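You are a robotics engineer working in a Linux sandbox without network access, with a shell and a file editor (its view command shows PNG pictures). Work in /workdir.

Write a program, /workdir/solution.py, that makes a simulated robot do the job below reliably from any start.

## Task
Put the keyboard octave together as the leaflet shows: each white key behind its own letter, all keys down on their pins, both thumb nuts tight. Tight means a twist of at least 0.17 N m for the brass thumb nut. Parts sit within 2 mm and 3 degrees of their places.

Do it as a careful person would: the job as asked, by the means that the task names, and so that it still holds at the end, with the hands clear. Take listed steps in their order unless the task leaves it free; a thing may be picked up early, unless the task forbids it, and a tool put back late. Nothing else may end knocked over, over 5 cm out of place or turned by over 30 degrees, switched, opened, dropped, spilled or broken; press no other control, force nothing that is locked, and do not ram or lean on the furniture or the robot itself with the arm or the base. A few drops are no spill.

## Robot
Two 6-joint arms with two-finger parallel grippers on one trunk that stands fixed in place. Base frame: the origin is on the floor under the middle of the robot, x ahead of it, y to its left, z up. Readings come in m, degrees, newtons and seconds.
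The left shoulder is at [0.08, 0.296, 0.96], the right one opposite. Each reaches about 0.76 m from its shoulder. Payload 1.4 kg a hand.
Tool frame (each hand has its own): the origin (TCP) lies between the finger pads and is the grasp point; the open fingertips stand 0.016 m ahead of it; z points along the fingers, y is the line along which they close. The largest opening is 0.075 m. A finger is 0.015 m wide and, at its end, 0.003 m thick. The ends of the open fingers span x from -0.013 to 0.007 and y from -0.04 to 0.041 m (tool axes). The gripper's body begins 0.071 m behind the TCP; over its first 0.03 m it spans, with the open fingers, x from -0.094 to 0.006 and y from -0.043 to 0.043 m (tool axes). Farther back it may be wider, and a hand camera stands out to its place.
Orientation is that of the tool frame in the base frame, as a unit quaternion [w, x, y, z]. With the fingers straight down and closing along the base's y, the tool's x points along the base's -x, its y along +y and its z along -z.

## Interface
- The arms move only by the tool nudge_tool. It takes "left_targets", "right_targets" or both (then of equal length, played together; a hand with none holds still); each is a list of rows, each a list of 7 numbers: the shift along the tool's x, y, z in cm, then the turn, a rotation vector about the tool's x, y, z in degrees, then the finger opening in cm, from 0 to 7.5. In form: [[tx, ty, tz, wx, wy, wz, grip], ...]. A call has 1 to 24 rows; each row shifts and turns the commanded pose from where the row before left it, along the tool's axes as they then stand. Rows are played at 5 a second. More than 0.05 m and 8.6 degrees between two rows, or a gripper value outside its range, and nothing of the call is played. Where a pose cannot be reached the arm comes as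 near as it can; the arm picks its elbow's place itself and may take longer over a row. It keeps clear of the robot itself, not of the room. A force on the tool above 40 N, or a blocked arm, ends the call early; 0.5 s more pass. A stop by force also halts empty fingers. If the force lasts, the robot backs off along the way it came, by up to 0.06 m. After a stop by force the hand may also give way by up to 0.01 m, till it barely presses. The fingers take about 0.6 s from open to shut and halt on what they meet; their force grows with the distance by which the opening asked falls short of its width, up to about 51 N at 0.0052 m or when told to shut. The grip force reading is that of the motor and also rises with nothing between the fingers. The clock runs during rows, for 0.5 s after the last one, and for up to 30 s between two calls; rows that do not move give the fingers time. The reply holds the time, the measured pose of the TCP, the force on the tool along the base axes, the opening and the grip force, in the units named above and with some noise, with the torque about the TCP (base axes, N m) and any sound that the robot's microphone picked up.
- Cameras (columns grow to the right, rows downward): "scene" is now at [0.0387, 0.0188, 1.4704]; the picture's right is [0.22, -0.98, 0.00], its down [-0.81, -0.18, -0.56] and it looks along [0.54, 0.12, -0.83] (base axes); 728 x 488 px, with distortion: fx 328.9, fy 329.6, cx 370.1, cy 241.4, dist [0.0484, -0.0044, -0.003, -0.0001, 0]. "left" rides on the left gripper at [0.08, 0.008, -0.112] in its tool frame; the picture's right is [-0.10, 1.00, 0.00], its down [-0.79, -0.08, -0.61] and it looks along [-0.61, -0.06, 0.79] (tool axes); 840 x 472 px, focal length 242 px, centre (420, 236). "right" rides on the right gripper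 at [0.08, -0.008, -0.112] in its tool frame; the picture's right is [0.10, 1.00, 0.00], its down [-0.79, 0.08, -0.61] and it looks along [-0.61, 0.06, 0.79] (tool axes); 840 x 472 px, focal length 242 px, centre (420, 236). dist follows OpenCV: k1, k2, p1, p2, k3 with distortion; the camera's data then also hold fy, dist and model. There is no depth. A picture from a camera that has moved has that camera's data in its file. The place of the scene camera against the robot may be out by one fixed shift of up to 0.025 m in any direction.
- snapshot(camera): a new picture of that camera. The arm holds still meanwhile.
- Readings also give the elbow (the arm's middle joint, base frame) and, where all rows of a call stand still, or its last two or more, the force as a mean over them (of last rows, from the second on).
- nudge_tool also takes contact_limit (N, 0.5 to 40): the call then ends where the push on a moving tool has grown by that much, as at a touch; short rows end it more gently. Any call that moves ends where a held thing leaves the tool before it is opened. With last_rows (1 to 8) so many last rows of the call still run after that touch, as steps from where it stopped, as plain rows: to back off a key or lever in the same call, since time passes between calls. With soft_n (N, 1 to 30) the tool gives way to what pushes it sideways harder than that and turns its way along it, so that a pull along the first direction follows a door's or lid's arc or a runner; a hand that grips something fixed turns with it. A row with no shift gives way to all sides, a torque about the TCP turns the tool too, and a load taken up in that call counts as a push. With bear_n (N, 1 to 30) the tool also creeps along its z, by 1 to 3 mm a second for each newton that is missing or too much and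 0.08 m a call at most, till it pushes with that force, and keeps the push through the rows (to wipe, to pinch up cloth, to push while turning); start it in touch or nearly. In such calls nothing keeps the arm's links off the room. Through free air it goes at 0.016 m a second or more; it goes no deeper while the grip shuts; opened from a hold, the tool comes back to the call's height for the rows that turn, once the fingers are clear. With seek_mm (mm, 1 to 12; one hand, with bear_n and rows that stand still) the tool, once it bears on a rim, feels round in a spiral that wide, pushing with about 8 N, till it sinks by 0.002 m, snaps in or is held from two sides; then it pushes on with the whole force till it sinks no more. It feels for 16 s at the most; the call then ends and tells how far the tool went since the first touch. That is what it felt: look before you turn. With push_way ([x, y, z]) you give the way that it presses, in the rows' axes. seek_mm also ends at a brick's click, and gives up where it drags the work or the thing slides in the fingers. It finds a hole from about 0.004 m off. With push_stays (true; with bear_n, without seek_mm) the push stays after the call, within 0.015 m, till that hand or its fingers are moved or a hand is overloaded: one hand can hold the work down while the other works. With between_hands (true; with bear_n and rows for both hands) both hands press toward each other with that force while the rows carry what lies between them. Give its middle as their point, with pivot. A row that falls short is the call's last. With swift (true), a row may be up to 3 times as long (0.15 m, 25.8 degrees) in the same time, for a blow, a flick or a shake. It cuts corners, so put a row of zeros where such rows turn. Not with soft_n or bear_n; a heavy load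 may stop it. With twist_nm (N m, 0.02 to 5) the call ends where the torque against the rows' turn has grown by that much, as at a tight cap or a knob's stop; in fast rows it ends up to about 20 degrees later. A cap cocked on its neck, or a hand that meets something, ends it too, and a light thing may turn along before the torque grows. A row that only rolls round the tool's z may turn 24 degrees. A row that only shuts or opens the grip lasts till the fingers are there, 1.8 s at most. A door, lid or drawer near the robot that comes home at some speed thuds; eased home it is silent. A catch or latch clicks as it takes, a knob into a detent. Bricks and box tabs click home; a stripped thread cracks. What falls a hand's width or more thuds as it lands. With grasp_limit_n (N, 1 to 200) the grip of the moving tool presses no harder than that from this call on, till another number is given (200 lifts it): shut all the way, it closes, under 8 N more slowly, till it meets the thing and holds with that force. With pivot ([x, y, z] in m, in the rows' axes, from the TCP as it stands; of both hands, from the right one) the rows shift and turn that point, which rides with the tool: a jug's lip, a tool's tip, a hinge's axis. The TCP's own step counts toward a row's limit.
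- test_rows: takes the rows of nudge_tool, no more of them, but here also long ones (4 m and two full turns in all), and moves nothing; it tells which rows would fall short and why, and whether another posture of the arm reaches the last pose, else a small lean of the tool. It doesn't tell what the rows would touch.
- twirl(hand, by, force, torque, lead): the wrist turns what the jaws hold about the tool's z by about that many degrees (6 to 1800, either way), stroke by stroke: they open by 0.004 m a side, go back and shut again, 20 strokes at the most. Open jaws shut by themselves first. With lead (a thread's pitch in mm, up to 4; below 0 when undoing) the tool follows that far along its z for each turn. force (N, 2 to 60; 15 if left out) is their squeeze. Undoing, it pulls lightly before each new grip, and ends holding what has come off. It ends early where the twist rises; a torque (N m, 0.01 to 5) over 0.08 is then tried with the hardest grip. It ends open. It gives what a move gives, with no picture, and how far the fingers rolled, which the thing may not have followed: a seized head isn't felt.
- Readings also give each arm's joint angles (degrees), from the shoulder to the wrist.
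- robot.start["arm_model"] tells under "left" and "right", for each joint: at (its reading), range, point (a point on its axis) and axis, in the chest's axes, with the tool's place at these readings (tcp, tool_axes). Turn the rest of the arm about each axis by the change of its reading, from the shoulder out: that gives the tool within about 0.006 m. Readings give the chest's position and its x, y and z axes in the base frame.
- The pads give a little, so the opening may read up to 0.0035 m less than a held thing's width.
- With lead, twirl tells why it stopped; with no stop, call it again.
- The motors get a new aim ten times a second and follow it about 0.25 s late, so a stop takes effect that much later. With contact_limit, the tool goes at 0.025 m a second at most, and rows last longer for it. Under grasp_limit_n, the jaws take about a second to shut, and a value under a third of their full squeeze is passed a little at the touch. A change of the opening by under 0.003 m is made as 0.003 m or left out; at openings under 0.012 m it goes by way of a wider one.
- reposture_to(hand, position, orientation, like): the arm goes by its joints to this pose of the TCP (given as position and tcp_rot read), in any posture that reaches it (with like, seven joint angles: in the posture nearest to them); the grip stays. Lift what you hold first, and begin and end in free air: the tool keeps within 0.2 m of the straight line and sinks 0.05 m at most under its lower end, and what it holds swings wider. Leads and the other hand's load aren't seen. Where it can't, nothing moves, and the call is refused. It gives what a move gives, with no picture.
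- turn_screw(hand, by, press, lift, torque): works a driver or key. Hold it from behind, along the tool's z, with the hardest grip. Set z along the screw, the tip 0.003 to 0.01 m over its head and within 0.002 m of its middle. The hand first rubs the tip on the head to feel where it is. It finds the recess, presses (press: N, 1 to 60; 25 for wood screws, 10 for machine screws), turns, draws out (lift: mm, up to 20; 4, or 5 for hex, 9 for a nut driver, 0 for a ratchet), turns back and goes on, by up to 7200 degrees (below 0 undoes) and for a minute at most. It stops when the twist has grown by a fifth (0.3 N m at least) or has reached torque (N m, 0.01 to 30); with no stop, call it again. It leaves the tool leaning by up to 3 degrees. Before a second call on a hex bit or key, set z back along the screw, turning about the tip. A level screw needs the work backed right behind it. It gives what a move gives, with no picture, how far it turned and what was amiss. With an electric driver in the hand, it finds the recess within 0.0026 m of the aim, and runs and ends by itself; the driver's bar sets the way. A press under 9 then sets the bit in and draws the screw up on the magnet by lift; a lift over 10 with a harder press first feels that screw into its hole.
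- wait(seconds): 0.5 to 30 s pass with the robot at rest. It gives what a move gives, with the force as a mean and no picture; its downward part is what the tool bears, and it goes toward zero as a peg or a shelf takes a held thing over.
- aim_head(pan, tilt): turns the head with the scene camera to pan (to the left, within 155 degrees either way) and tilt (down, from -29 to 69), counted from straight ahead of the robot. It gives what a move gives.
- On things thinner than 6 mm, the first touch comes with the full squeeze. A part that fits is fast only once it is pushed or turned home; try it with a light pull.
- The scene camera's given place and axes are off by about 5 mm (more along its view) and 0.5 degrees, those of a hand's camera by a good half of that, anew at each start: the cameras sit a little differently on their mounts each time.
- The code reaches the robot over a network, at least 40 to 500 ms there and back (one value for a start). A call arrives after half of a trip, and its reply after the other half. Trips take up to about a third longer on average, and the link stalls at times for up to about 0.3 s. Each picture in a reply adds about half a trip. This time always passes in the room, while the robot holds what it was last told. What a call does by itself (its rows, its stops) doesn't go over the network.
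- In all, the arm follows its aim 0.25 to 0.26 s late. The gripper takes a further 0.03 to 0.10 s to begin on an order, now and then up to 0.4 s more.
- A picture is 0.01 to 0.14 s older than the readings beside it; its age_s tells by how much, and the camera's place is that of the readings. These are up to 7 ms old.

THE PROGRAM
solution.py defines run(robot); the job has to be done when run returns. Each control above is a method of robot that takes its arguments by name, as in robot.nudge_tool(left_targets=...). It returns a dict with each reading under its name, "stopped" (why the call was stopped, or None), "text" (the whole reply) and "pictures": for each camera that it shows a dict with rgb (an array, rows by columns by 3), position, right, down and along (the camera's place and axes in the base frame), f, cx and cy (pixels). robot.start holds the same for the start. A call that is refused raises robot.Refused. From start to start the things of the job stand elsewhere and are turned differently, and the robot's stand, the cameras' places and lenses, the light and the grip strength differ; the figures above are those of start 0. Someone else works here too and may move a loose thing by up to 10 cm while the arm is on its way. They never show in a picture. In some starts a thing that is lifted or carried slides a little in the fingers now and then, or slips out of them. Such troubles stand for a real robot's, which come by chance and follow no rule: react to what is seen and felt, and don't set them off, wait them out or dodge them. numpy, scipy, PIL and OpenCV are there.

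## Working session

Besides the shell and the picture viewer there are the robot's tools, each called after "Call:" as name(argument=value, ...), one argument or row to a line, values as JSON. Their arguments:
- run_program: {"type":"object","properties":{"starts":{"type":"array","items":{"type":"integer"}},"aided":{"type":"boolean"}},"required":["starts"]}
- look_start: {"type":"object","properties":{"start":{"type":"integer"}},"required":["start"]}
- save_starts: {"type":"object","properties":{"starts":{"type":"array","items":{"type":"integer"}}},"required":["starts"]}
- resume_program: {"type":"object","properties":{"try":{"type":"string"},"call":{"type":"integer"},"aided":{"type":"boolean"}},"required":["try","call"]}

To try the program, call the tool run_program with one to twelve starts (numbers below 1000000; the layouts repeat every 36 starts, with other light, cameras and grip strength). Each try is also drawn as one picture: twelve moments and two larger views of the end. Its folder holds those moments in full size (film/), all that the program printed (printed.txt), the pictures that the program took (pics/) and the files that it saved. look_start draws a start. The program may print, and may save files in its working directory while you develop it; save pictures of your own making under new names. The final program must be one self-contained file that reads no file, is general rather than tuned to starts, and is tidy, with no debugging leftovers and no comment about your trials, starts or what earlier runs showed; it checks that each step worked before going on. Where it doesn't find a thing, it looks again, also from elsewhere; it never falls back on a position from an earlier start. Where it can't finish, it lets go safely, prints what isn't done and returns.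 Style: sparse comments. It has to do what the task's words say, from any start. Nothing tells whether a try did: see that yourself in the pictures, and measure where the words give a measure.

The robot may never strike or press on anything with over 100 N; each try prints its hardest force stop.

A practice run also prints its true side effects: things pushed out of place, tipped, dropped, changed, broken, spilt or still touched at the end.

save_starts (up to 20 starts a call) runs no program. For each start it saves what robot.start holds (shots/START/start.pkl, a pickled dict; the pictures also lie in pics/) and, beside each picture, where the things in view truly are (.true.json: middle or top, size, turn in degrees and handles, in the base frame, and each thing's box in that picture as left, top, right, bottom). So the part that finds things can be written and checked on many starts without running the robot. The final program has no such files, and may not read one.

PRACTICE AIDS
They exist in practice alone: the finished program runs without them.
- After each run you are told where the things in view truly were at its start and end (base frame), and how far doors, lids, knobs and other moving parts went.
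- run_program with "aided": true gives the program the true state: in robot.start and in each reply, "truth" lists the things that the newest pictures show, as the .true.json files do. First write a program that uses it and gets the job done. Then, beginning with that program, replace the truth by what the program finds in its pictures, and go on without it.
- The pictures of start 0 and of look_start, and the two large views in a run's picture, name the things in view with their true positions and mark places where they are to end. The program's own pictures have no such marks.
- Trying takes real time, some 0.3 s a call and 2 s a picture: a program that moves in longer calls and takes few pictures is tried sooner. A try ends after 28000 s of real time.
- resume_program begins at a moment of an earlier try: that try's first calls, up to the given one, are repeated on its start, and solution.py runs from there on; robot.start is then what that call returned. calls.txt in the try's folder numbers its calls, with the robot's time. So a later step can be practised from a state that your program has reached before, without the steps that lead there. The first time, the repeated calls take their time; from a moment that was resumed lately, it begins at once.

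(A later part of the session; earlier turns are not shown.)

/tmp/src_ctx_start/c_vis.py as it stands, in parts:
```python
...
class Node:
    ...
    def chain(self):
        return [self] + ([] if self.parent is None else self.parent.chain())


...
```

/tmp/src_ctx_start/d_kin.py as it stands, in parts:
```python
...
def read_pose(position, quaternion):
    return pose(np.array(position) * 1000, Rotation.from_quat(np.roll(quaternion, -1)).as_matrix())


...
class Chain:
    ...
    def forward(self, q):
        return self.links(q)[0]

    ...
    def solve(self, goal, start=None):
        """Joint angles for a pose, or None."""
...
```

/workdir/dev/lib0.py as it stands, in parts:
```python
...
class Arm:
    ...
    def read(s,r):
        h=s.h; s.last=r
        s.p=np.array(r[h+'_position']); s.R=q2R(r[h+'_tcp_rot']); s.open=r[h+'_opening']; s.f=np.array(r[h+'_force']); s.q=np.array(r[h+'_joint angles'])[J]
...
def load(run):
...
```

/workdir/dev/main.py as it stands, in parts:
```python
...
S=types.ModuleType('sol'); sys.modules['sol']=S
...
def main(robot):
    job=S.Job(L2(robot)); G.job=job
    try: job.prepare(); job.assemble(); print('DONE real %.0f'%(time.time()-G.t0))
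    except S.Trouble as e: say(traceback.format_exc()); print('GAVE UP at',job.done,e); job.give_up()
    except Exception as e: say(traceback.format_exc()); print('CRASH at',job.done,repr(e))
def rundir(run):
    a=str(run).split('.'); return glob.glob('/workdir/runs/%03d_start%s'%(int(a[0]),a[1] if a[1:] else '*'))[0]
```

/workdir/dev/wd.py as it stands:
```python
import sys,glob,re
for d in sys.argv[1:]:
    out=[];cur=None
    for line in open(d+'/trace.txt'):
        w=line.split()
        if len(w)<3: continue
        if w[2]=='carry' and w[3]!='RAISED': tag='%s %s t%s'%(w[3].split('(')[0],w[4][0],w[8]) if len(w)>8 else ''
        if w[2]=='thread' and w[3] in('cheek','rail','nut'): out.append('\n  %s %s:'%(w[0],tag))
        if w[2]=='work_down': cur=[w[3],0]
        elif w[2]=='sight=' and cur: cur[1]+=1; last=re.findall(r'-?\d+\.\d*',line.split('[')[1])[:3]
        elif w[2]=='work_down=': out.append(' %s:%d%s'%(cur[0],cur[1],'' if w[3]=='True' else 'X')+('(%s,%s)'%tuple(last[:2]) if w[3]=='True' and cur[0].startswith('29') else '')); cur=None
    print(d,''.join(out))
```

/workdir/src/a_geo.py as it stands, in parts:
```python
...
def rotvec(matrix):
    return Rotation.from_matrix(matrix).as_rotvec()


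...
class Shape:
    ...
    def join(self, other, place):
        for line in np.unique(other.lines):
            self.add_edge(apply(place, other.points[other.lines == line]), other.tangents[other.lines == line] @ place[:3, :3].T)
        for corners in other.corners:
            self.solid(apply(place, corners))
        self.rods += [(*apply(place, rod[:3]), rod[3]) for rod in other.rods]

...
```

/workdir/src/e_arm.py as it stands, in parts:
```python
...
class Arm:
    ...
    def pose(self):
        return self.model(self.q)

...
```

```bash
cd /workdir; cat > dev/drift.py <<'EOF'
exec(open('/workdir/dev/main.py').read())
from lib0 import load
from scipy.spatial.transform import Rotation as R
from scipy.linalg import expm
def se3(row):
    w=np.radians(row[3:6]); M=np.zeros((4,4)); M[:3,:3]=[[0,-w[2],w[1]],[w[2],0,-w[0]],[-w[1],w[0],0]]; M[:3,3]=np.array(row[:3])*10
    return expm(M)
base=lambda row:S.pose(np.array(row[:3])*10,R.from_rotvec(np.radians(row[3:6])).as_matrix())
HY={'plain':base,'r2':lambda r:base(np.round(r,2)),'r1':lambda r:base(np.round(r,1)),'r21':lambda r:base(np.r_[np.round(r[:3],2),np.round(r[3:],1)]),'se3':se3}
run,name=sys.argv[1:3]
L=load(rundir(run))
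class Rb: start=L[0][2]
a=S.Arm(Rb,name); T={k:a.chain.forward(a.q) for k in HY}
for i,(n,kw,r,_) in enumerate(L):
    if n=='nudge_tool' and name+'_targets' in kw:
        for row in kw[name+'_targets']:
            for k in HY: T[k]=T[k]@HY[k](row)
    elif n=='reposture_to' and kw['hand']==name:
        T={k:S.read_pose(kw['position'],kw['orientation']) for k in HY}; print(i,'REPOSTURE'); continue
    else: continue
    a.read(r); M=a.chain.forward(a.q)
    if kw.get('swift') and 'twist_nm' not in kw or np.abs(a.q-S.PARKED).max()<3:
        print(i,'P' if np.abs(a.q-S.PARKED).max()<3 else 's',len(kw[name+'_targets']),' '.join('%s %s %s'%(k,(T[k]-M)[:3,3].round(1),np.degrees(S.rotvec(T[k][:3,:3]@M[:3,:3].T)).round(1)) for k in ('plain','r2','r21')))
EOF
python dev/drift.py 30.8 left | cut -c1-220 | head -90
```

```text
1 P 18 plain [-1.  -2.9  2.5] [-0.1  0.   0.1] r2 [-0.9 -3.1  2.4] [-0.1  0.   0.1] r21 [-0.7 -2.9  2.4] [-0.2 -0.  -0.1]
17 P 14 plain [0.6 1.7 2. ] [ 0.  -0.2 -0.4] r2 [0.5 1.8 0.7] [ 0.  -0.3 -0.3] r21 [3.3 4.7 1.8] [-0.1 -0.2 -1.2]
58 P 14 plain [0.6 3.5 0.1] [-0.3  0.   0. ] r2 [ 0.5  2.6 -0.7] [-0.2 -0.   0.1] r21 [6.9 7.9 0.6] [-0.6  0.2 -1.1]
319 REPOSTURE
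323 P 23 plain [-0.4  1.5 -1.7] [-0.3 -0.  -0.1] r2 [-0.6  1.5 -1.9] [-0.3 -0.  -0. ] r21 [0.9 1.5 1.7] [-0.2  0.1 -0.1]
488 P 14 plain [ 1.1  1.8 -0.5] [-0.3  0.2  0. ] r2 [-0.6  1.1 -1.8] [-0.3  0.2  0.1] r21 [ 1.8 -1.  13.1] [0.2 1.4 0.2]
695 P 15 plain [ 2.6  2.2 -0.6] [-0.3  0.1 -0. ] r2 [ 1.1  1.  -1.4] [-0.3  0.   0.1] r21 [ 0.1 -2.9 11. ] [0.1 1.1 0.6]
863 P 16 plain [ 2.6  2.2 -1.2] [-0.2  0.1 -0. ] r2 [ 0.5  0.9 -1.8] [-0.2  0.1  0. ] r21 [-9.7 -9.6 10.5] [0.3 1.  1.3]
921 P 14 plain [ 2.4  2.  -1.5] [-0.3  0.1  0.1] r2 [ 0.7  0.7 -1.2] [-0.3  0.1  0.1] r21 [-15.8 -16.5  13.8] [0.3 1.4 2.4]
1171 P 18 plain [2.  2.8 1.3] [ 0.1 -0.2  0.3] r2 [0.2 2.  0.6] [ 0.  -0.2  0.2] r21 [-16.4 -14.   11.4] [-0.   0.9  3. ]
1243 s 16 plain [3.3 2.  0.4] [-0.  -0.3  0.5] r2 [1.1 0.8 0.1] [-0.  -0.3  0.4] r21 [-0.2  6.5  2.8] [-0.9  0.3  3.3]
1248 s 16 plain [3.2 0.8 0.8] [ 0.1 -0.3  0.4] r2 [ 1.1 -0.4  0.3] [ 0.  -0.3  0.4] r21 [-0.2  5.3  3. ] [-0.9  0.2  3.4]
1254 s 16 plain [2.6 1.5 1.1] [ 0.  -0.   0.4] r2 [0.5 0.1 0.7] [ 0.  -0.1  0.5] r21 [-0.8  5.8  3.4] [-0.8  0.2  3.4]
1260 s 16 plain [2.  1.9 1.2] [-0.  -0.   0.4] r2 [-0.2  0.5  0.7] [-0.1 -0.1  0.5] r21 [-1.4  6.1  3.4] [-0.8  0.   3.5]
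1266 s 16 plain [2.3 1.3 1.1] [ 0.1 -0.   0.2] r2 [ 0.1 -0.2  0.4] [ 0.  -0.1  0.3] r21 [-1.1  5.4  3.1] [-0.9 -0.1  3.2]
1271 s 16 plain [3.2 1.1 1.6] [ 0.1 -0.1  0.3] r2 [ 0.8 -0.2  0.9] [ 0.1 -0.1  0.4] r21 [-0.5  5.4  3.6] [-1.1 -0.3  3.2]
1276 s 16 plain [2.8 1.5 0.5] [ 0.1 -0.1  0.3] r2 [ 0.4  0.2 -0.1] [ 0.1 -0.1  0.4] r21 [-0.9  5.8  2.6] [-1.2 -0.4  3. ]
1282 s 16 plain [3.  1.3 1.9] [ 0.1 -0.1  0.2] r2 [ 0.4 -0.   1. ] [ 0.1 -0.2  0.4] r21 [-0.8  5.6  3.8] [-1.3 -0.6  2.9]
1288 s 16 plain [3.6 1.4 1.2] [ 0.2 -0.3  0.4] r2 [1.4 0.1 0.3] [ 0.2 -0.3  0.5] r21 [0.2 5.7 3. ] [-1.2 -1.   3.4]
1293 s 16 plain [3.4 1.1 0.8] [ 0.1 -0.2  0.2] r2 [ 1.2 -0.1 -0. ] [ 0.1 -0.2  0.4] r21 [0.1 5.5 2.7] [-1.3 -0.9  3.2]
1297 REPOSTURE
1307 P 13 plain [-0.4 -0.  -0.6] [-0.2  0.1  0.1] r2 [-0.3 -0.2 -0.5] [-0.2  0.1  0.1] r21 [ 0.1  0.7 -3. ] [-0.3 -0.1  0. ]
1371 s 20 plain [ 0.6 -0.9 -0.9] [-0.1 -0.3  0.2] r2 [ 1.  -1.  -0.8] [-0.1 -0.2  0.2] r21 [ 0.9 -0.9 -1.4] [-0.3 -0.3  0.1]
1378 s 20 plain [-0.5 -0.5  1. ] [-0.1 -0.3  0.1] r2 [-0.  -0.5  1.2] [-0.  -0.3  0. ] r21 [-0.1 -0.5  0.6] [-0.2 -0.5  0.2]
1387 s 20 plain [ 0.6 -0.7  1.1] [-0.1 -0.5  0.1] r2 [ 1.4 -0.5  1.5] [-0.1 -0.5  0.1] r21 [ 1.4 -0.5  0.9] [-0.1 -0.4  0.6]
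1395 s 20 plain [-0.8 -1.3  0.3] [-0.1 -0.3  0. ] r2 [ 0.5 -0.8  1. ] [ 0.  -0.2  0.1] r21 [ 0.5 -0.8  0.4] [-0.1 -0.   0.6]
1404 s 20 plain [-0.9 -1.   0.3] [-0.2 -0.3 -0. ] r2 [ 0.8 -0.4  1. ] [-0.1 -0.3  0.1] r21 [ 0.8 -0.4  0.4] [0.  0.1 0.6]
1412 s 20 plain [-1.7 -1.1  0.1] [-0.2 -0.2  0. ] r2 [ 0.3 -0.3  1. ] [-0.1 -0.3  0.1] r21 [ 0.4 -0.4  0.4] [ 0.4 -0.1  0.8]
1419 s 20 plain [-2.2 -1.4 -0.1] [-0.2 -0.1  0.1] r2 [ 0.3 -0.4  1.2] [-0.1 -0.2  0.3] r21 [ 0.3 -0.5  0.7] [ 0.3 -0.   1.2]
1427 s 20 plain [-2.4 -2.6  0.1] [-0.2 -0.2 -0.1] r2 [ 0.5 -1.5  1.3] [-0.1 -0.2 -0. ] r21 [ 0.5 -1.6  0.8] [ 0.5 -0.   1. ]
1436 s 20 plain [-3.2 -2.2 -0.5] [-0.1 -0.1 -0.3] r2 [-0.  -1.   0.8] [ 0.1 -0.2 -0.1] r21 [ 0.1 -1.2  0.4] [0.8 0.  1.4]
1445 s 20 plain [-4.5 -1.3 -3.8] [ 0.1  0.1 -0. ] r2 [-0.9  0.  -2.3] [0.2 0.1 0.1] r21 [-0.7 -0.1 -2.7] [1.2 0.3 2.1]
1453 s 20 plain [-4.  -1.6 -1.9] [ 0.1 -0.2  0.1] r2 [-0.3 -0.2 -0.2] [ 0.2 -0.2  0.2] r21 [-0.2 -0.5 -0.6] [ 1.1 -0.   2.7]
1461 s 20 plain [-3.6 -1.8 -0.7] [-0.2 -0.2  0. ] r2 [ 0.3 -0.5  1. ] [-0.1 -0.2  0.1] r21 [ 0.5 -0.8  0.7] [ 0.9 -0.1  3.1]
1470 s 20 plain [-3.8 -1.7 -1. ] [-0.1 -0.1  0.1] r2 [-0.  -0.2  0.9] [-0.  -0.2  0.1] r21 [ 0.3 -0.5  0.6] [0.8 0.1 3.5]
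1478 s 20 plain [-3.  -2.6 -0.4] [-0.1 -0.2 -0. ] r2 [ 0.8 -0.9  1.4] [-0.  -0.3  0. ] r21 [ 1.2 -1.2  1.1] [1.  0.3 3.5]
1486 s 20 plain [-3.5 -1.9 -1.1] [-0.1 -0.1 -0.1] r2 [0.3 0.1 0.7] [ 0.  -0.2 -0.1] r21 [ 0.7 -0.2  0.5] [1.1 0.7 3.7]
1494 s 20 plain [-3.9 -2.4 -0.7] [-0.1  0.1  0.1] r2 [ 0.  -0.2  1. ] [ 0.  -0.1  0.2] r21 [ 0.5 -0.4  0.9] [0.9 0.6 3.9]
1501 s 20 plain [-3.6 -2.7 -0.8] [-0.2 -0.1  0.1] r2 [ 0.3 -0.6  1. ] [-0.1 -0.2  0.1] r21 [ 0.7 -0.9  0.8] [0.7 0.4 4.1]
1509 s 20 plain [-3.2 -2.3 -0.8] [-0.2 -0.3  0.2] r2 [ 0.7 -0.3  0.9] [-0.1 -0.4  0.2] r21 [ 1.2 -0.5  0.7] [0.5 0.  4.3]
1515 REPOSTURE
1523 P 17 plain [ 1.5  0.2 -0.4] [-0.   0.1  0.2] r2 [ 1.   0.1 -0.5] [-0.   0.   0.2] r21 [-0.2 -0.7 -0.4] [-0.  -0.1  0.4]
```

```bash
cd /workdir; sed -i "s/for k in ('plain','r2','r21')/for k in ('plain','r2')/" dev/drift.py; python dev/drift.py 30.7 right | awk 'NR%3==0' | cut -c1-220 | head -30; echo; python dev/drift.py 30.10 right | awk 'NR%3==0'| cut -c1-220 | head -30;  echo; python dev/drift.py 30.4 left | awk 'NR%3==0'| cut -c1-220 | head -30
```

```text
592 P 23 plain [ 2.6 -3.6  3. ] [-0.7 -0.3  0.1] r2 [ 2.  -2.3  3.4] [-0.7 -0.3  0. ]
697 P 23 plain [ 0.3 -1.8  1. ] [-0.3 -0.3  0. ] r2 [ 0.8 -0.6  2.4] [-0.4 -0.2  0.1]
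753 P 22 plain [ 1.6 -1.7 -0.2] [-0.2 -0.3  0.1] r2 [1.8 0.2 0.9] [-0.2 -0.2  0. ]
798 REPOSTURE

84 P 15 plain [ 0.3 -1.3 -1.6] [ 0.2  0.1 -0.1] r2 [ 0.4 -1.2 -1.6] [ 0.2  0.1 -0.1]
1182 s 15 plain [-1.4  2.2  4.1] [ 0.4 -0.6  0.5] r2 [0.7 2.1 2.3] [ 0.2 -0.4  0.6]
1204 s 15 plain [-1.3  1.5  4.4] [ 0.4 -0.8  0.8] r2 [0.4 0.9 2.2] [ 0.1 -0.5  0.9]
1225 s 15 plain [-2.1  2.2  5.8] [ 0.3 -0.7  0.6] r2 [-0.1  1.4  3.3] [ 0.1 -0.4  0.6]
1246 s 15 plain [-2.4  1.7  4.9] [ 0.4 -0.4  0.5] r2 [-1.1  0.8  2.2] [ 0.1 -0.1  0.5]

259 REPOSTURE
716 P 15 plain [ 0.4  1.9 -2.8] [-0.7  0.1 -0.2] r2 [ 1.   0.2 -3.4] [-0.7  0.1 -0.2]
942 s 16 plain [-0.4  1.7  0.7] [ 0.1 -0.4  0.3] r2 [ 0.7 -0.1  1. ] [-0.  -0.4  0.4]
962 s 16 plain [-0.1  1.4  1.2] [ 0.1 -0.5  0.1] r2 [ 0.9 -0.8  1.3] [ 0.  -0.4  0.2]
978 s 16 plain [0.6 2.1 0.6] [ 0.1 -0.5  0.3] r2 [ 1.5 -0.6  0.9] [-0.1 -0.4  0.4]
995 REPOSTURE
1106 s 23 plain [3.1 0.3 1.3] [-0.  -0.4  0.2] r2 [2.2 0.6 0.2] [-0.1 -0.4  0.2]
1127 s 23 plain [ 0.3  0.3 -2.2] [0.3 0.3 0. ] r2 [-1.4  0.9 -4.4] [0.2 0.3 0. ]
1145 s 23 plain [ 3.7 -1.   4.3] [ 0.  -0.3  0.1] r2 [1.5 0.3 0.7] [ 0.  -0.2  0.1]
1164 s 23 plain [ 5.3 -1.1  5.5] [ 0.  -0.5  0.1] r2 [ 2.2  0.2 -0. ] [-0.1 -0.3  0.1]
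1190 s 23 plain [ 5.  -2.2  6.9] [ 0.2 -0.4  0.2] r2 [ 1.2 -0.7  0.5] [ 0.  -0.2  0.2]
1215 P 17 plain [ 3.6 -1.6  8.1] [ 0.4 -0.3  0.1] r2 [1.3 1.2 0.6] [ 0.3 -0.1 -0. ]
```

```bash
cd /workdir; cat dev/stats.py; python dev/stats.py 30.1 30.2 30.4 30.6 30.7 30.8 30.9 30.10 2>&1 | cut -c1-260 | head -60; cat dev/t_plan.py
```

```text
exec(open('/workdir/dev/main.py').read())
from lib0 import load
import re
def rows(run):
    d=rundir(run); L=load(d); out=[]; cur=None
    def q(n,h):
        while h+'_joint angles' not in L[n][2]: n-=1
        return np.array(L[n][2][h+'_joint angles'])[S.JOINTS]
    for line in open(d+'/trace.txt'):
        w=line.split()
        if len(w)<3 or not w[0].isdigit(): continue
        n=int(w[0])
        if w[2]=='carry' and w[3]!='RAISED':
            cur=dict(run=run,n=n,kind=w[3].split('(')[0],hand=w[4],cost=float(w[6]),tilt=int(w[8]),final=line.strip().endswith('None'),qp=None,qs=None,np=None,end=None,err='')
            out.append(cur)
        elif cur is None or cur['end']: continue
        elif w[2]=='locate=': cur['qp']=q(n,cur['hand'])
        elif w[2]=='pick=': cur['np']=n
        elif w[2]=='sight=' and cur['qs'] is None: cur['qs']=q(n,cur['hand'])
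        elif w[2]=='carry=': cur['end']=n
        elif w[2]=='carry': cur['end']=n; cur['err']=line.split('RAISED')[1].strip()[:60]
    return out
if __name__=='__main__':
    R=[r for a in sys.argv[1:] for r in rows(a)]
    F=[r for r in R if r['qs'] is not None and r['end']]
    F.sort(key=lambda r:r['qs'][2])
    for r in F:
        if r['qs'][2]<55 or r['err'] or r['end']-r['np']>70: print(r['run'],r['n'],r['kind'],r['hand'],'tilt',r['tilt'],'q',r['qs'].round(),'calls',r['end']-r['np'],r['err'])
    for lo,hi in((0,40),(40,50),(50,60),(60,75),(75,90),(90,140)):
        x=[r['end']-r['np'] for r in F if lo<=r['qs'][2]<hi and r['kind'] not in('cheek','rail','nut')]
        if x: print(lo,hi,len(x),np.median(x),np.mean(x).round())
    print('picks')
    for r in sorted([r for r in R if r['qp'] is not None],key=lambda r:r['qp'][2]):
        if r['qp'][2]<42: print(r['run'],r['n'],r['kind'],r['tilt'],r['qp'].round(),r['np'] and r['np']-r['n'],'' if r['np'] else r['err'])
30.7 716 black right tilt 5 q [29. 75. 15. 82. 92. 29.] calls 2 Trouble("the right arm can't reach along its way")
30.7 644 black right tilt 5 q [29. 73. 19. 80. 92. 29.] calls 34 Trouble("the right arm can't reach along its way")
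30.7 765 black right tilt 5 q [30. 70. 24. 78. 92. 29.] calls 24 Stopped('the right arm stopped (out of reach)')
30.1 478 black right tilt 28 q [ 42.  68.  32.  60. 109.  42.] calls 232 Trouble("the right arm can't reach along its way")
30.7 593 black right tilt 5 q [30. 66. 32. 74. 92. 29.] calls 14 Trouble("the right arm can't reach along its way")
30.7 560 black right tilt 5 q [30. 66. 33. 73. 92. 29.] calls 14 Trouble("the right arm can't reach along its way")
30.10 332 B left tilt 36 q [ 48.  69.  34.  50. 115.  43.] calls 25 Trouble("the left arm can't reach along its way")
30.9 510 cheek right tilt 42 q [ 50.  67.  35.  49. 121.  42.] calls 75 
30.1 381 black right tilt 36 q [ 48.  65.  39.  48. 118.  45.] calls 84 
30.2 209 G left tilt 28 q [ 42.  65.  40.  54. 111.  43.] calls 38 
30.9 347 black right tilt 28 q [ 42.  64.  40.  54. 108.  39.] calls 22 
30.8 486 black right tilt 42 q [ 49.  65.  41.  48. 121.  44.] calls 151 Trouble("the right arm can't reach along its way")
30.1 1316 rail right tilt 28 q [ 28.  61.  43.  58.  65. -56.] calls 51 
30.2 324 B left tilt 42 q [ 49.  66.  44.  40. 123.  45.] calls 25 
30.7 512 black right tilt 12 q [34. 60. 45. 62. 95. 32.] calls 38 
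30.9 730 nut right tilt 42 q [41. 63. 45. 30. 91.  1.] calls 32 
30.2 403 black right tilt 20 q [34. 60. 46. 58. 99. 32.] calls 22 
30.8 1077 rail left tilt 12 q [ 16.  59.  46.  71.  78. -81.] calls 77 
30.1 1378 nut right tilt 47 q [46. 64. 47. 19. 97.  6.] calls 22 
30.2 673 rail left tilt 36 q [ 23.  60.  47.  56.  58. -57.] calls 44 
30.10 376 B left tilt 42 q [ 49.  64.  47.  38. 120.  42.] calls 34 
30.10 227 G left tilt 28 q [ 42.  60.  49.  48. 108.  40.] calls 26 
30.10 488 black right tilt 20 q [ 36.  58.  49.  56. 101.  31.] calls 30 
30.6 269 A left tilt 28 q [ 47.  60.  49.  48. 112.  49.] calls 21 
30.9 280 B left tilt 28 q [ 42.  60.  49.  47. 109.  38.] calls 17 
30.4 1004 nut right tilt 28 q [35. 59. 50. 46. 89. -5.] calls 68 
30.6 301 B left tilt 36 q [ 51.  60.  50.  41. 119.  50.] calls 23 
30.8 693 black right tilt 42 q [ 46.  61.  50.  43. 119.  41.] calls 69 
30.2 563 cheek right tilt 36 q [ 44.  58.  50.  43. 113.  36.] calls 50 
30.4 416 black right tilt 36 q [ 47.  59.  50.  45. 116.  40.] calls 206 
30.7 263 B left tilt 28 q [ 43.  60.  50.  48. 108.  38.] calls 44 
30.9 430 black right tilt 20 q [ 34.  57.  51.  55. 101.  32.] calls 14 
30.10 709 cheek right tilt 36 q [ 44.  57.  52.  44. 114.  35.] calls 30 
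30.10 791 rail right tilt 28 q [ 19.  56.  52.  61.  61. -72.] calls 61 
30.9 680 rail left tilt 28 q [ 20.  56.  52.  58.  62. -68.] calls 34 
30.4 654 black left tilt 12 q [29. 56. 53. 61. 96. 28.] calls 38 
30.2 168 F left tilt 28 q [ 40.  58.  53.  48. 110.  41.] calls 31 
30.10 269 A left tilt 36 q [ 46.  59.  54.  39. 115.  41.] calls 51 
30.8 1308 nut right tilt 36 q [32. 58. 54. 37. 85. -3.] calls 38 
30.7 354 black right tilt 28 q [ 43.  56.  55.  45. 107.  39.] calls 76 
30.10 864 nut right tilt 36 q [38. 56. 57. 31. 88. -5.] calls 144 
30.1 729 black right tilt 36 q [ 45.  54.  59.  38. 116.  42.] calls 119 
30.6 526 cheek right tilt 36 q [ 48.  50.  66.  35. 115.  41.] calls 111 
30.1 886 black right tilt 28 q [ 39.  49.  67.  40. 109.  38.] calls 81 
30.8 919 cheek right tilt 42 q [ 40.  50.  68.  34. 116.  36.] calls 91 Trouble("the cheek block doesn't go down")
30.10 620 black right tilt 20 q [26. 44. 75. 42. 98. 22.] calls 76 
30.8 775 black left tilt 28 q [ 32.  45.  78.  33. 106.  22.] calls 72 
30.1 996 cheek left tilt 28 q [18. 33. 95. 26. 97. 12.] calls 71 Trouble("the cheek block doesn't go down")
30.1 1149 cheek right tilt 42 q [ 40.  36.  96.  16. 116.  35.] calls 83 Trouble("the cheek block doesn't go down")
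30.8 367 black left tilt 42 q [ 24.  27. 115.  -0. 107.  11.] calls 103 
0 40 10 24.5 49.0
40 50 11 26.0 41.0
50 60 18 32.5 48.0
60 75 28 26.0 32.0
75 90 28 21.5 24.0
90 140 8 21.0 30.0
picks
30.8 307 black 42 [ 63.  75.  32.  55. 130.  56.] None Stopped('the left arm stopped (out of reach)')
30.1 1263 cheek 42 [ -2.  75.  33.  33.  68. -27.] 14 
30.8 367 black 42 [ 63.  73.  36.  53. 130.  56.] 14 
exec(open('/workdir/dev/main.py').read())
LY=pickle.load(open('/workdir/dev/layouts.pkl','rb')); G.out=open('/dev/null','w')
class R:
    def __init__(s,st): s.start=st
for s in map(int,sys.argv[1:]):
    st=pickle.load(open('/workdir/shots/%d/start.pkl'%s,'rb')); c,F,tp=LY[s]; job=S.Job(R(st)); b=job.bench
    b.frame=S.Part('frame',S.shift(min(0,455-F[0,3]))@F); b.loose=[S.Part(S.LETTERS[k] if k in range(7) else k,T) for k,T in tp if k!='frame']
    b.clutter=np.zeros(S.Relief.SIZE); loc=S.apply(S.inv(F),S.Chart.GRID); b.table=(loc[...,0]>-240)&(loc[...,0]<130)&(abs(loc[...,1])<440); b.ground=b.table
    o='%d F(%d,%d)'%(s,*F[:2,3]); t0=time.time()
    for name,kind,seat in S.seats()[:-1]:
        ps=sorted([p for p in b.loose if p.kind==kind],key=lambda p:p.middle[0])
        if not ps: continue
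        p=ps[0]
        if p.middle[0]<400:
            leg=job.planner(kind,b.relief(p),b.ground).carry(p.world,b.frame.world@seat)
            if not leg or leg[0]>7: o+=' %s(%d,%d,%d):%s'%(kind,*p.middle[:2],S.heading(p.world),leg and '%.0f'%leg[0])
        b.loose.remove(p)
    print(o,flush=True)
```

```bash
cd /workdir; awk '$1>=416 && $1<=640' runs/030_start4/trace.txt | cut -c1-150 | head -75; cat > dev/drift2.py <<'EOF'
exec(open('/workdir/dev/main.py').read())
from lib0 import load
from scipy.spatial.transform import Rotation as R
base=lambda row:S.pose(np.array(row[:3])*10,R.from_rotvec(np.radians(row[3:6])).as_matrix())
def drift(run,name,at):
    L=load(rundir(run))
    class Rb: start=L[0][2]
    a=S.Arm(Rb,name); T=U=a.chain.forward(a.q)
    for i,(n,kw,r,_) in enumerate(L[:at]):
        if n=='nudge_tool' and name+'_targets' in kw:
            for row in kw[name+'_targets']: T=T@base(row); U=U@base(np.round(row,2))
        elif n=='reposture_to' and kw['hand']==name: T=U=S.read_pose(kw['position'],kw['orientation'])
    qa,qb=a.chain.solve(T),a.chain.solve(U)
    return (U-T)[:3,3], None if qa is None or qb is None else qb-qa
for spec in sys.argv[1:]:
    run,name,at=spec.split(':'); print(spec,*drift(run,name,int(at)))
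EOF
python dev/drift2.py 30.4:right:470 30.1:right:780 30.8:right:540 30.1:right:420 30.1:right:520 30.8:left:420 30.7:right:400 30.10:right:660 30.10:right:920
```

```text
 416  710   sight=  fr 0.91
 416  710  inspect= [-0.03  0.    0.01  0.04  0.01 -0.06] 0.81
 416  710  checkpoint 416 7
 416  710  carry black(372,-239,-12)0.35 right cost 1.4 tilt 36 at [-22.   0.  18.] -> None
 420  725    locate= 0.57/71 fix [ 9.14 -0.37  3.3 ] yaw -12.9
 422  728    locate= 0.94/63 fix [ 7.64 -0.18  3.43] yaw -12.8
 426  734   pick= open 9.9 score 0.95 in hand [ 2.92  0.17  0.11 -0.12 -0.68 -0.11]
 426  734   thread black
 428  740    sight= [-2.58  2.05 44.16  1.08 -0.47  0.17] fr 0.92 held 0.93 [ 2.66  0.22 -0.66]
 440  757    sight= [ 0.93 -0.68 23.51  0.83 -3.48  0.33] fr 0.92 held 0.83 [ 2.29  0.47 -0.67]
 452  774    sight= [-0.66 -0.65 20.4   0.67 -2.27 -0.01] fr 0.94 held 0.89 [ 2.17  0.35 -0.57]
 464  790    sight= [-1.08 -0.51 26.22 -0.54 -1.58 -0.02] fr 0.95 held 0.90 [ 2.18  0.56 -0.73]
 475  804    sight= [-0.2   0.12 26.6   0.36 -3.23  0.25] fr 0.95 held 0.95 [ 2.13  0.57 -0.72]
 487  821    sight= [ 0.01  0.15 23.23  0.85 -3.25  0.16] fr 0.95 held 0.93 [ 2.1   0.63 -0.78]
 488  824    dip= True [-1.06 -0.65 19.4   0.76 -3.18  0.17]
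 491  830    lower= False [-0.81  1.95 22.65  0.65 -0.59  0.14]
 492  830    sight= [-2.17  3.04 24.24  0.78 -1.32  0.29] fr 0.95 held 0.92 [ 2.27  1.44 -1.48]
 494  833    sight= [-3.63 -1.09 28.98  0.36  0.62  0.26] fr 0.95 held 0.87 [ 2.1   0.54 -0.8 ]
 506  849    sight= [-0.77 -0.65 18.72  0.92 -2.13 -0.18] fr 0.94 held 0.73 [ 2.12  0.88 -1.1 ]
 518  866    sight= [ 0.49  0.55 24.39  0.15 -2.13  0.36] fr 0.95 held 0.93 [ 2.1   0.83 -0.97]
 529  881    sight= [-1.07 -0.87 21.93  0.27 -3.59  0.29] fr 0.94 held 0.85 [ 2.    0.64 -0.75]
 541  897    sight= [-1.42 -1.3  22.59  0.41 -3.13  0.15] fr 0.93 held 0.87 [ 2.04  0.68 -0.85]
 553  914    sight= [-1.38 -0.68 24.52  0.08 -3.25  0.23] fr 0.93 held 0.83 [ 2.67  0.4  -1.01]
 554  917    dip= True [-3.1  -2.83 21.32 -0.53 -3.38  0.08]
 557  923    lower= False [-1.48  2.76 20.98  0.6  -0.69  0.13]
 558  923    sight= [-2.04  5.12 23.98  1.   -1.56  0.35] fr 0.93 held 0.94 [ 2.7   1.23 -1.62]
 560  926    sight= [-4.99  0.56 30.38  0.16 -0.24  0.35] fr 0.94 held 0.91 [ 2.11  1.75 -1.76]
 572  943    sight= [ 0.46 -1.83 23.38 -0.93 -1.29 -0.32] fr 0.93 held 0.87 [ 2.05  0.62 -0.87]
 583  958    sight= [-2.57 -0.68 20.95  0.9  -3.43  0.27] fr 0.91 held 0.83 [ 0.33  1.39 -0.8 ]
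 595  974    sight= [-1.44 -0.34 23.42 -0.22 -2.17 -0.03] fr 0.92 held 0.88 [ 1.45  1.07 -0.82]
 606  988    sight= [-2.96  0.83 24.56 -1.4  -3.81  0.14] fr 0.92 held 0.96 [ 1.9   0.79 -0.9 ]
 618 1006    sight= [-1.54  0.16 24.45 -0.81 -1.83  0.14] fr 0.94 held 0.95 [ 2.05  0.76 -0.98]
 621 1012    dip= False [-1.61 -0.18 21.46 -0.89 -2.05  0.16]
 625 1021    lower= True [-1.14  0.17 17.78  0.   -0.68 -0.05]
 626 1021    sight= [-0.65  0.29 18.45 -0.03 -1.12 -0.12] fr 0.93 held 0.93 [ 2.24  1.08 -1.34]
 626 1021   seat 
 628 1026    lower= True [-0.84  0.77  0.73 -0.02 -0.7   0.16]
 629 1026    sight= [-1.24  0.23  1.64 -0.12 -1.05  0.23] fr 0.91 held 0.90 [ 1.43  2.03 -1.69]
 632 1032  carry= None real 1400
 634 1035   sight=  fr 0.93
 634 1035  inspect= [-0.03 -0.07  0.02 -0.01  0.02  0.06] 0.82
 634 1035  checkpoint 634 6
 634 1035  carry black(264,-166,-2)0.37 right cost 5.1 tilt 12 at [-22.   0.  18.] -> [300. -47. -15.]
 636 1040    locate= 0.73/69 fix [7.04 0.24 5.9 ] yaw -3.8
 638 1043    locate= 0.98/75 fix [7.11 0.27 5.58] yaw -3.6
30.4:right:470 [0.27 0.33 0.05] [-0.    0.1  -0.19  0.07 -0.01  0.04]
30.1:right:780 [1.29 0.32 0.18] [-0.06  0.39 -0.82  0.49  0.01 -0.12]
30.8:right:540 [-1.17  0.25  0.87] [ 0.1  -0.37  0.53 -0.12  0.02  0.1 ]
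30.1:right:420 [ 1.03 -0.04 -0.19] [-0.06  0.44 -0.83  0.42  0.04 -0.08]
30.1:right:520 [ 0.49  0.11 -0.07] [-0.01  0.2  -0.37  0.18  0.04 -0.06]
30.8:left:420 [-0.39  0.49 -1.06] [-0.04  0.05  0.21 -0.27 -0.02 -0.04]
30.7:right:400 [-1.22 -0.1  -0.45] [ 0.07 -0.24  0.54 -0.28 -0.01  0.08]
30.10:right:660 [ 0.67 -0.38 -0.75] [-0.07  0.22 -0.22  0.05 -0.03 -0.17]
30.10:right:920 [ 0.26  0.61 -2.01] [ 0.05  0.55 -0.69  0.38  0.03 -0.13]
```

```bash
cd /workdir; cat > dev/aims.py <<'EOF'
exec(open('/workdir/dev/main.py').read())
from lib0 import load
from scipy.spatial.transform import Rotation as R
def aims(run,name,lo=0,hi=1e9):
    L=load(rundir(run))
    class Rb: start=L[0][2]
    a=S.Arm(Rb,name); T=a.chain.forward(a.q); out=[]
    for i,(n,kw,r,_) in enumerate(L):
        Ts=[]
        if n=='nudge_tool' and name+'_targets' in kw:
            for row in np.round(kw[name+'_targets'],2):
                T=T@S.pose(np.array(row[:3])*10,R.from_rotvec(np.radians(row[3:6])).as_matrix()); Ts.append(T)
        elif n=='reposture_to' and kw['hand']==name: T=S.read_pose(kw['position'],kw['orientation']); Ts=[T]
        else: continue
        if not lo-3<=i<=hi: continue
        before=a.q.copy(); a.read(r); qs=[a.chain.solve(t) for t in Ts[-2:]]
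        if all(q is not None for q in qs) and not r.get('stopped'): out.append((i,len(Ts),qs,before,a.q.copy()))
    return out
if __name__=='__main__':
    f=lambda v:' '.join('%5.2f'%x for x in v)
    for i,n,qs,b,q in aims(sys.argv[1],sys.argv[2],int(sys.argv[3]),int(sys.argv[4]))[1:]:
        print(i,n,'pulse-b',f(qs[0]-b),'| rest-b',f(qs[-1]-b),'| moved',f(q-b))
EOF
python dev/aims.py 30.4 right 428 466
```

```text
427 21 pulse-b 34.26 48.11 -91.85 51.10 11.05 20.46 | rest-b 33.83 46.95 -91.04 50.36 10.24 19.65 | moved 33.99 45.63 -89.22 49.51 10.28 19.79
429 7 pulse-b -0.38  4.11 -2.68 -0.30  1.25 -0.69 | rest-b -0.14  2.89 -1.80 -0.10  0.44 -0.13 | moved -0.07  1.63 -0.11 -0.73  0.22 -0.47
430 3 pulse-b  0.05  2.61 -1.58 -2.10  1.88  1.51 | rest-b  0.04  0.61 -0.22 -0.62  0.49  0.29 | moved  0.20 -0.16  0.83 -1.24  0.29  0.21
431 3 pulse-b  0.04  2.41  0.05 -1.33  2.49 -1.11 | rest-b  0.04  0.33  0.06 -0.40  0.75 -0.01 | moved -0.01  0.05  0.59 -0.53  0.71 -0.15
432 3 pulse-b  0.03  2.19  0.04 -1.12  0.06  1.52 | rest-b  0.03  0.02  0.08 -0.40  0.07  0.28 | moved  0.01 -0.11  0.70 -0.49 -0.02  0.16
433 3 pulse-b  0.03 -0.05 -1.87 -0.74  0.08 -1.07 | rest-b  0.03 -0.06 -0.17 -0.29  0.07 -0.03 | moved  0.06 -0.10  0.81 -1.20  0.00 -0.23
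434 3 pulse-b  0.03 -2.18  0.12 -0.12  1.52  0.05 | rest-b  0.03 -0.41  0.10 -0.10  0.24  0.06 | moved  0.02 -0.54  1.80 -1.71 -0.07  0.01
435 3 pulse-b  0.03 -2.45  0.09  1.13  2.02  0.06 | rest-b  0.03 -0.67  0.11 -0.00  0.36  0.06 | moved  0.03 -0.57  1.67 -1.61  0.10  0.00
436 3 pulse-b  0.03 -2.78  0.11  1.48  2.15 -1.01 | rest-b  0.04 -0.81  0.10  0.09  0.33 -0.07 | moved  0.11 -0.91  1.30 -1.01  0.27  0.01
437 3 pulse-b  0.04 -1.96  0.07 -0.09  2.20 -1.16 | rest-b  0.04 -0.44  0.08 -0.09  0.36 -0.02 | moved  0.01 -0.10  0.83 -0.86 -0.00 -0.01
438 3 pulse-b  0.05 -2.49 -2.24  2.07  2.55 -1.63 | rest-b  0.05 -0.55 -0.26  0.26  0.39 -0.17 | moved  0.02 -0.09  0.48 -0.64  0.21 -0.10
439 3 pulse-b  0.05 -3.07 -2.46  2.62  2.40 -1.66 | rest-b  0.06 -0.68 -0.22  0.42  0.24 -0.10 | moved  0.04 -0.57  0.07  0.09  0.22 -0.30
441 7 pulse-b -0.91  5.26 -11.11 10.26 -2.56  1.63 | rest-b -0.50  4.03 -10.20  9.47 -1.75  0.84 | moved -0.36  3.22 -8.79  8.68 -1.83  1.09
442 3 pulse-b  0.05  2.47  0.06 -1.19  2.79 -1.83 | rest-b  0.05  0.17  0.07 -0.49  0.59 -0.30 | moved  0.16 -0.18  1.29 -0.77  0.59 -0.57
443 3 pulse-b  0.04 -0.03 -2.49 -1.20  2.51  1.47 | rest-b  0.04 -0.05 -0.24 -0.60  0.48  0.23 | moved  0.08 -0.34  1.07 -1.36  0.73  0.27
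444 3 pulse-b  0.05 -0.04 -3.03 -0.03 -1.11 -1.16 | rest-b  0.06 -0.05 -0.45 -0.03  0.01 -0.04 | moved  0.03 -0.09  0.20 -0.21  0.08 -0.11
445 3 pulse-b  0.06 -0.06 -2.99 -0.01 -1.27  0.09 | rest-b  0.06 -0.05 -0.44 -0.01  0.02  0.09 | moved  0.01  0.05 -0.06 -0.03  0.00  0.00
446 3 pulse-b  0.05 -0.03 -2.98  0.04  0.09  0.09 | rest-b  0.05 -0.03 -0.45  0.04  0.09  0.10 | moved  0.01 -0.02  0.05 -0.03  0.00 -0.01
447 3 pulse-b  0.06 -0.01 -3.02  0.07  0.10  0.10 | rest-b  0.06 -0.01 -0.50  0.07  0.09  0.10 | moved -0.06  0.00 -0.00 -0.00  0.01  0.02
448 3 pulse-b  0.05 -1.99 -2.94  0.08 -1.63  0.10 | rest-b  0.06 -0.10 -0.42  0.05 -0.08  0.10 | moved -0.06 -0.25  0.89 -1.04 -0.04  0.00
449 3 pulse-b  0.06 -2.38 -2.40  0.06 -2.04 -1.17 | rest-b  0.06 -0.38 -0.17  0.08 -0.23 -0.02 | moved -0.05 -0.38  1.20 -1.40 -0.18 -0.40
450 3 pulse-b  0.07 -2.79 -0.03  2.40 -2.13  1.47 | rest-b  0.07 -0.65  0.01  0.30 -0.19  0.30 | moved  0.12 -0.70  1.26 -0.95 -0.09  0.34
451 3 pulse-b  0.07 -2.38  0.00  0.03  1.71 -1.19 | rest-b  0.07 -0.46  0.01  0.03  0.24 -0.19 | moved  0.05 -0.24  0.85 -0.81  0.23 -0.14
453 6 pulse-b -0.77  4.16 -9.14  8.21 -1.95  0.61 | rest-b -0.37  2.94 -8.26  7.43 -1.15  0.24 | moved -0.15  1.84 -6.14  6.43 -1.24  0.04
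454 3 pulse-b  0.08  3.01 -2.79 -1.20  2.78  0.11 | rest-b  0.07  0.46 -0.53 -0.41  0.90  0.10 | moved  0.11 -0.14  0.20 -0.68  0.93 -0.01
455 3 pulse-b  0.07  3.17 -0.12 -0.82  1.55  0.10 | rest-b  0.07  0.35 -0.10 -0.30  0.29  0.10 | moved  0.03  0.02  0.16 -0.05  0.18  0.01
456 3 pulse-b  0.06  3.03 -0.14 -1.32  1.40  0.08 | rest-b  0.06  0.30 -0.16 -0.35  0.20  0.08 | moved  0.06  0.18 -0.02 -0.11  0.30  0.00
457 3 pulse-b  0.06  2.79 -0.19 -1.44  0.10  1.16 | rest-b  0.06  0.16 -0.15 -0.27  0.09  0.18 | moved  0.05  0.01  0.07 -0.44  0.02  0.05
458 2 pulse-b  0.06  2.73 -0.12  0.09  1.21  0.08 | rest-b  0.05  0.11 -0.08  0.06  0.21  0.07 | moved  0.01  0.02 -0.03  0.05 -0.00  0.01
459 2 pulse-b  0.06  2.71 -0.10  0.06  1.47  1.15 | rest-b  0.06  0.11 -0.08  0.05  0.24  0.15 | moved -0.01  0.19  0.09 -0.09  0.10  0.11
460 2 pulse-b  0.05 -1.90 -0.10  0.06  0.09 -1.00 | rest-b  0.06 -0.12 -0.08  0.06  0.10  0.00 | moved  0.05 -0.06  0.09 -0.04  0.10 -0.10
461 2 pulse-b  0.06  0.02 -2.54  0.08  0.10 -1.31 | rest-b  0.05 -0.00 -0.20  0.04  0.10 -0.19 | moved -0.00 -0.06  0.37 -0.10 -0.09 -0.09
462 3 pulse-b  0.05 -0.00 -2.91  0.02  1.51  0.06 | rest-b  0.05  0.00 -0.43  0.02  0.23  0.07 | moved -0.02  0.06  0.05 -0.07  0.09 -0.00
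463 3 pulse-b  0.04 -2.01 -2.78  0.00  0.09  1.16 | rest-b  0.03 -0.15 -0.32 -0.02  0.08  0.16 | moved  0.01 -0.36  0.13 -0.05  0.01  0.01
465 3 pulse-b  0.03  2.60 -2.49 -1.30  1.44  0.06 | rest-b  0.03  0.18 -0.26 -0.27  0.18  0.05 | moved  0.02 -0.06  0.63 -0.88  0.08 -0.02
466 3 pulse-b  0.03 -0.00 -2.59 -0.00  1.41 -1.21 | rest-b  0.03  0.01 -0.26  0.00  0.15 -0.06 | moved  0.06 -0.07  0.64 -0.47  0.10 -0.12
```

```bash
cd /workdir; cat > dev/stray.py <<'EOF'
exec(open('/workdir/dev/aims.py').read().split("if __name__")[0])
import collections
D=collections.defaultdict(list)
for run in sys.argv[1:]:
    L=load(rundir(run))
    for name in('left','right'):
        rep=[i for i,(n,kw,r,_) in enumerate(L) if n=='reposture_to' and kw['hand']==name]+[1e9]
        for i,n,qs,b,q in aims(run,name):
            if n in(2,3) and len(qs)==2 and np.abs(qs[0]-qs[1]).max()>0.6 and np.abs(qs[1]-b).max()<2.5:
                idle=np.abs(qs[0]-qs[1])<0.3
                if idle[2]: D[(i>rep[0],int(np.digitize(b[2],[40,55,70,90])))].append(np.r_[(q-b)[2],(qs[1]-b)[2]])
for k in sorted(D):
    v=np.array(D[k]); print('repostured',k[0],'elbow bin',k[1],len(v),'mean %.2f rms %.2f >0.45: %.2f  aim-q %.2f'%(v[:,0].mean(),np.sqrt((v[:,0]**2).mean()),(abs(v[:,0])>0.45).mean(),v[:,1].mean()))
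EOF
python dev/stray.py 30.1 30.2 30.4 30.6 30.7 30.8 30.9 30.10
```

```text
repostured False elbow bin 0 133 mean 0.07 rms 0.88 >0.45: 0.50  aim-q -0.23
repostured False elbow bin 1 402 mean 0.09 rms 0.45 >0.45: 0.20  aim-q -0.39
repostured False elbow bin 2 569 mean 0.01 rms 0.24 >0.45: 0.06  aim-q -0.30
repostured False elbow bin 3 260 mean 0.00 rms 0.08 >0.45: 0.02  aim-q -0.22
repostured False elbow bin 4 186 mean -0.02 rms 0.07 >0.45: 0.01  aim-q -0.42
repostured True elbow bin 0 9 mean -0.39 rms 1.06 >0.45: 0.56  aim-q -0.55
repostured True elbow bin 1 41 mean 0.21 rms 0.58 >0.45: 0.39  aim-q 0.30
repostured True elbow bin 2 34 mean 0.07 rms 0.19 >0.45: 0.06  aim-q -0.05
repostured True elbow bin 3 95 mean 0.02 rms 0.08 >0.45: 0.01  aim-q 0.06
repostured True elbow bin 4 78 mean -0.02 rms 0.05 >0.45: 0.00  aim-q -0.29
```

```bash
cd /workdir; sed -n 1,95p src/b_shapes.py; python dev/wd.py runs/030_start* | cut -c1-200 | tail -50
```

```text
# ---------------------------------------------------------------- the parts
# x runs to the back of the keyboard and y to its left. A part's origin lies under its rear hole.

LETTERS = "CDEFGAB"
PITCH = 23.6
BOARD, FELT = 20.9, 24.9
PIN_X, PIN_TOP, GUIDE_TOP = 58.85, 48.3, 34.5
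DOT_X = -106.15
STUD_X, STUD_Y, STUD_TOP, SHANK_TOP = 75.2, 97.8, 68.2, 55.2
DOWEL_X, DOWEL_TOP = -45.4, 38.0
WHITE_Y = [75.74, 47.2, 18.66, 4.94, -22.07, -48.73, -75.74]
BLACK_Y = [62.07, 32.33, -8.73, -35.4, -62.07]
TAILS = [12.73, 15.1, 12.73, 12.73, 12.06, 12.06, 12.73]
CHEEK_TOP = BOARD + 21.4
RAIL_TOP = CHEEK_TOP + 12.0


def head_y(i):
    return (3 - i) * PITCH - WHITE_Y[i]


def frame_shape():
    s = Shape()
    s.box(-90.2, 90.2, -114, 114, 4, BOARD)
    for x0, x1 in ((-57.25, -35.7), (-6.95, 10.5), (49.5, 80.9)):
        s.box(x0, x1, -82.1, 82.1, BOARD, FELT)
    for i in range(7):
        s.ring(-78.5, (3 - i) * PITCH, BOARD, 7.5, 20)
    for y in WHITE_Y + BLACK_Y:
        s.rod(PIN_X, y, FELT + 2, PIN_TOP - 2.5, 1.2)
    for side in (1, -1):
        s.rod(DOWEL_X, side * STUD_Y, BOARD + 1, DOWEL_TOP - 3, 3.0, 8)
        s.rod(STUD_X, side * STUD_Y, BOARD + 1, STUD_TOP - 3.5, 3.0, 8)
    return s


def white_shape(i):
    s, t, y = Shape(), TAILS[i] / 2, head_y(i)
    s.block(-78.7, 26.25, -t, t, 0, 16)
    s.block(-124.5, -78.15, y - 11.27, y + 11.27, 0, 16)
    outline = [(26.25, -t), (26.25, t), (-78.15, t), (-78.15, y + 11.27), (-124.5, y + 11.27), (-124.5, y - 11.27),
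               (-78.15, y - 11.27), (-78.15, -t)]
    s.outline([(x, v) for x, v in outline if x != -78.15 or abs(y + np.sign(v) * (11.27 - t)) > 1], 0, 16)
    s.line((-8.2, -t, 16), (-8.2, t, 16))
    s.ring(0, 0, 16, 2.05, 8)
    s.ring(DOT_X, y, 16, 7.86, 20)
    return s


def black_shape():
    s = Shape()
    s.box(-76.5, 26.25, -6.25, 6.25, 0, 16.05)
    s.drop((s.points[:, 0] < -76) & (s.points[:, 2] > 16))
    foot, top = ([(a, -5.17, z), (b, -5.17, z), (b, 5.17, z), (a, 5.17, z)] for a, b, z in ((-75.8, -3, 16), (-71.55, -7.5, 27.8)))
    s.solid(foot + top)
    s.loop(top)
    for a, b in zip(foot, top):
        s.line(a, b)
    return s


def cheek_shape():
    s = Shape()
    s.box(-135.55, 15.1, -13.38, 13.38, 0, CHEEK_TOP - BOARD)
    for x in (0, DOWEL_X - STUD_X):
        s.ring(x, 0, CHEEK_TOP - BOARD, 3.5, 24)
    return s


def rail_shape():
    """Its origin lies under its middle, and x runs along it."""
    s = Shape()
    s.box(-111.1, 111.1, -8.88, 8.88, 0, 12)
    for x in (STUD_Y, -STUD_Y):
        s.ring(x, 0, 12, 3.67, 24)
    return s


def nut_shape():
    """Only the knurled disc shows. It stands on a narrow hub."""
    s = Shape(2.0)
    s.rod(0, 0, 4, 14, 11.75, 24)
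    s.ring(0, 0, 14, 11.9, 36)
    s.ring(0, 0, 4, 11.9, 36)
    s.ring(0, 0, 14, 2.95, 12)
    return s


def finger_shape(side):
    """In the tool's axes, with the pad at y = 0."""
    s = Shape(2.0)
    at = lambda x, y, z: (x, side * y, z)
    s.line(at(6.2, 3.03, 15.2), at(6.3, 7.7, -11.45))
runs/030_start1 
  1009 cheek l t28: 42.3:1 29.3:5X 29.3:5X 29.3:5X 29.3:5X 29.3:5X 29.3:5X
  1105 cheek l t36: 42.3:1 29.3:1(-1.53,0.7) 12.5:1
  1164 cheek r t42: 42.3:1 29.3:1(-0.38,-0.02) 12.5:1
  1277 cheek r t42: 42.3:1 29.3:1(-0.08,0.69) 12.5:1
  1325 rail r t28: 26.0:1 19.9:1 6.4:1
  1388 nut r t47: 5.4:2
  1530 nut r t36: 5.4:1
runs/030_start10 
  723 cheek r t36: 42.3:1 29.3:1(-0.44,-0.37) 12.5:1
  763 cheek r t28: 42.3:1 29.3:3(-0.47,-0.62) 12.5:1
  801 rail r t28: 26.0:1 19.9:1 6.4:3
  873 nut r t36: 5.4:5X 5.4:5X 5.4:1
  1153 nut r t36: 5.4:1
runs/030_start2 
  576 cheek r t36: 42.3:1 29.3:2(-1.35,-0.82) 12.5:1
  643 cheek r t20: 42.3:1 29.3:1(-0.44,-0.27) 12.5:1
  684 rail l t36: 26.0:1 19.9:2 6.4:3
  740 nut r t36: 5.4:1
  949 nut r t20: 5.4:1
runs/030_start4 
  732 cheek l t36: 42.3:1 29.3:1(-1.14,0.59) 12.5:1
  786 cheek r t28: 42.3:1 29.3:4(-0.91,0.97) 12.5:1
  850 rail l t20: 26.0:1 19.9:1 6.4:4
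  905 nut l t36: 5.4:2
  1015 nut r t28: 5.4:1
runs/030_start6 
  539 cheek r t36: 42.3:5X 42.3:5X 42.3:1 29.3:4(-0.61,-0.17) 12.5:2
runs/030_start7 
runs/030_start8 
  892 cheek l t20: 42.3:1 29.3:1(-0.21,0.18) 12.5:1
  932 cheek r t42: 42.3:1 29.3:5X 29.3:5X 29.3:5X 29.3:5X 29.3:5X 29.3:5X
  1050 cheek r t36: 42.3:1 29.3:1(0.41,-0.41) 12.5:1
  1090 rail l t12: 26.0:2 19.9:1 6.4:1
  1202 nut l t20: 5.4:4
  1320 nut r t36: 5.4:2
runs/030_start9 
  499 cheek r t42:
  518 cheek r t42: 42.3:1 29.3:5(-0.01,0.78) 12.5:1
  635 cheek r t20: 42.3:1 29.3:1(0.37,-0.31) 12.5:1
  694 rail l t28: 26.0:1 19.9:2 6.4:3
  740 nut r t42: 5.4:1
  883 nut r t28: 5.4:3
```

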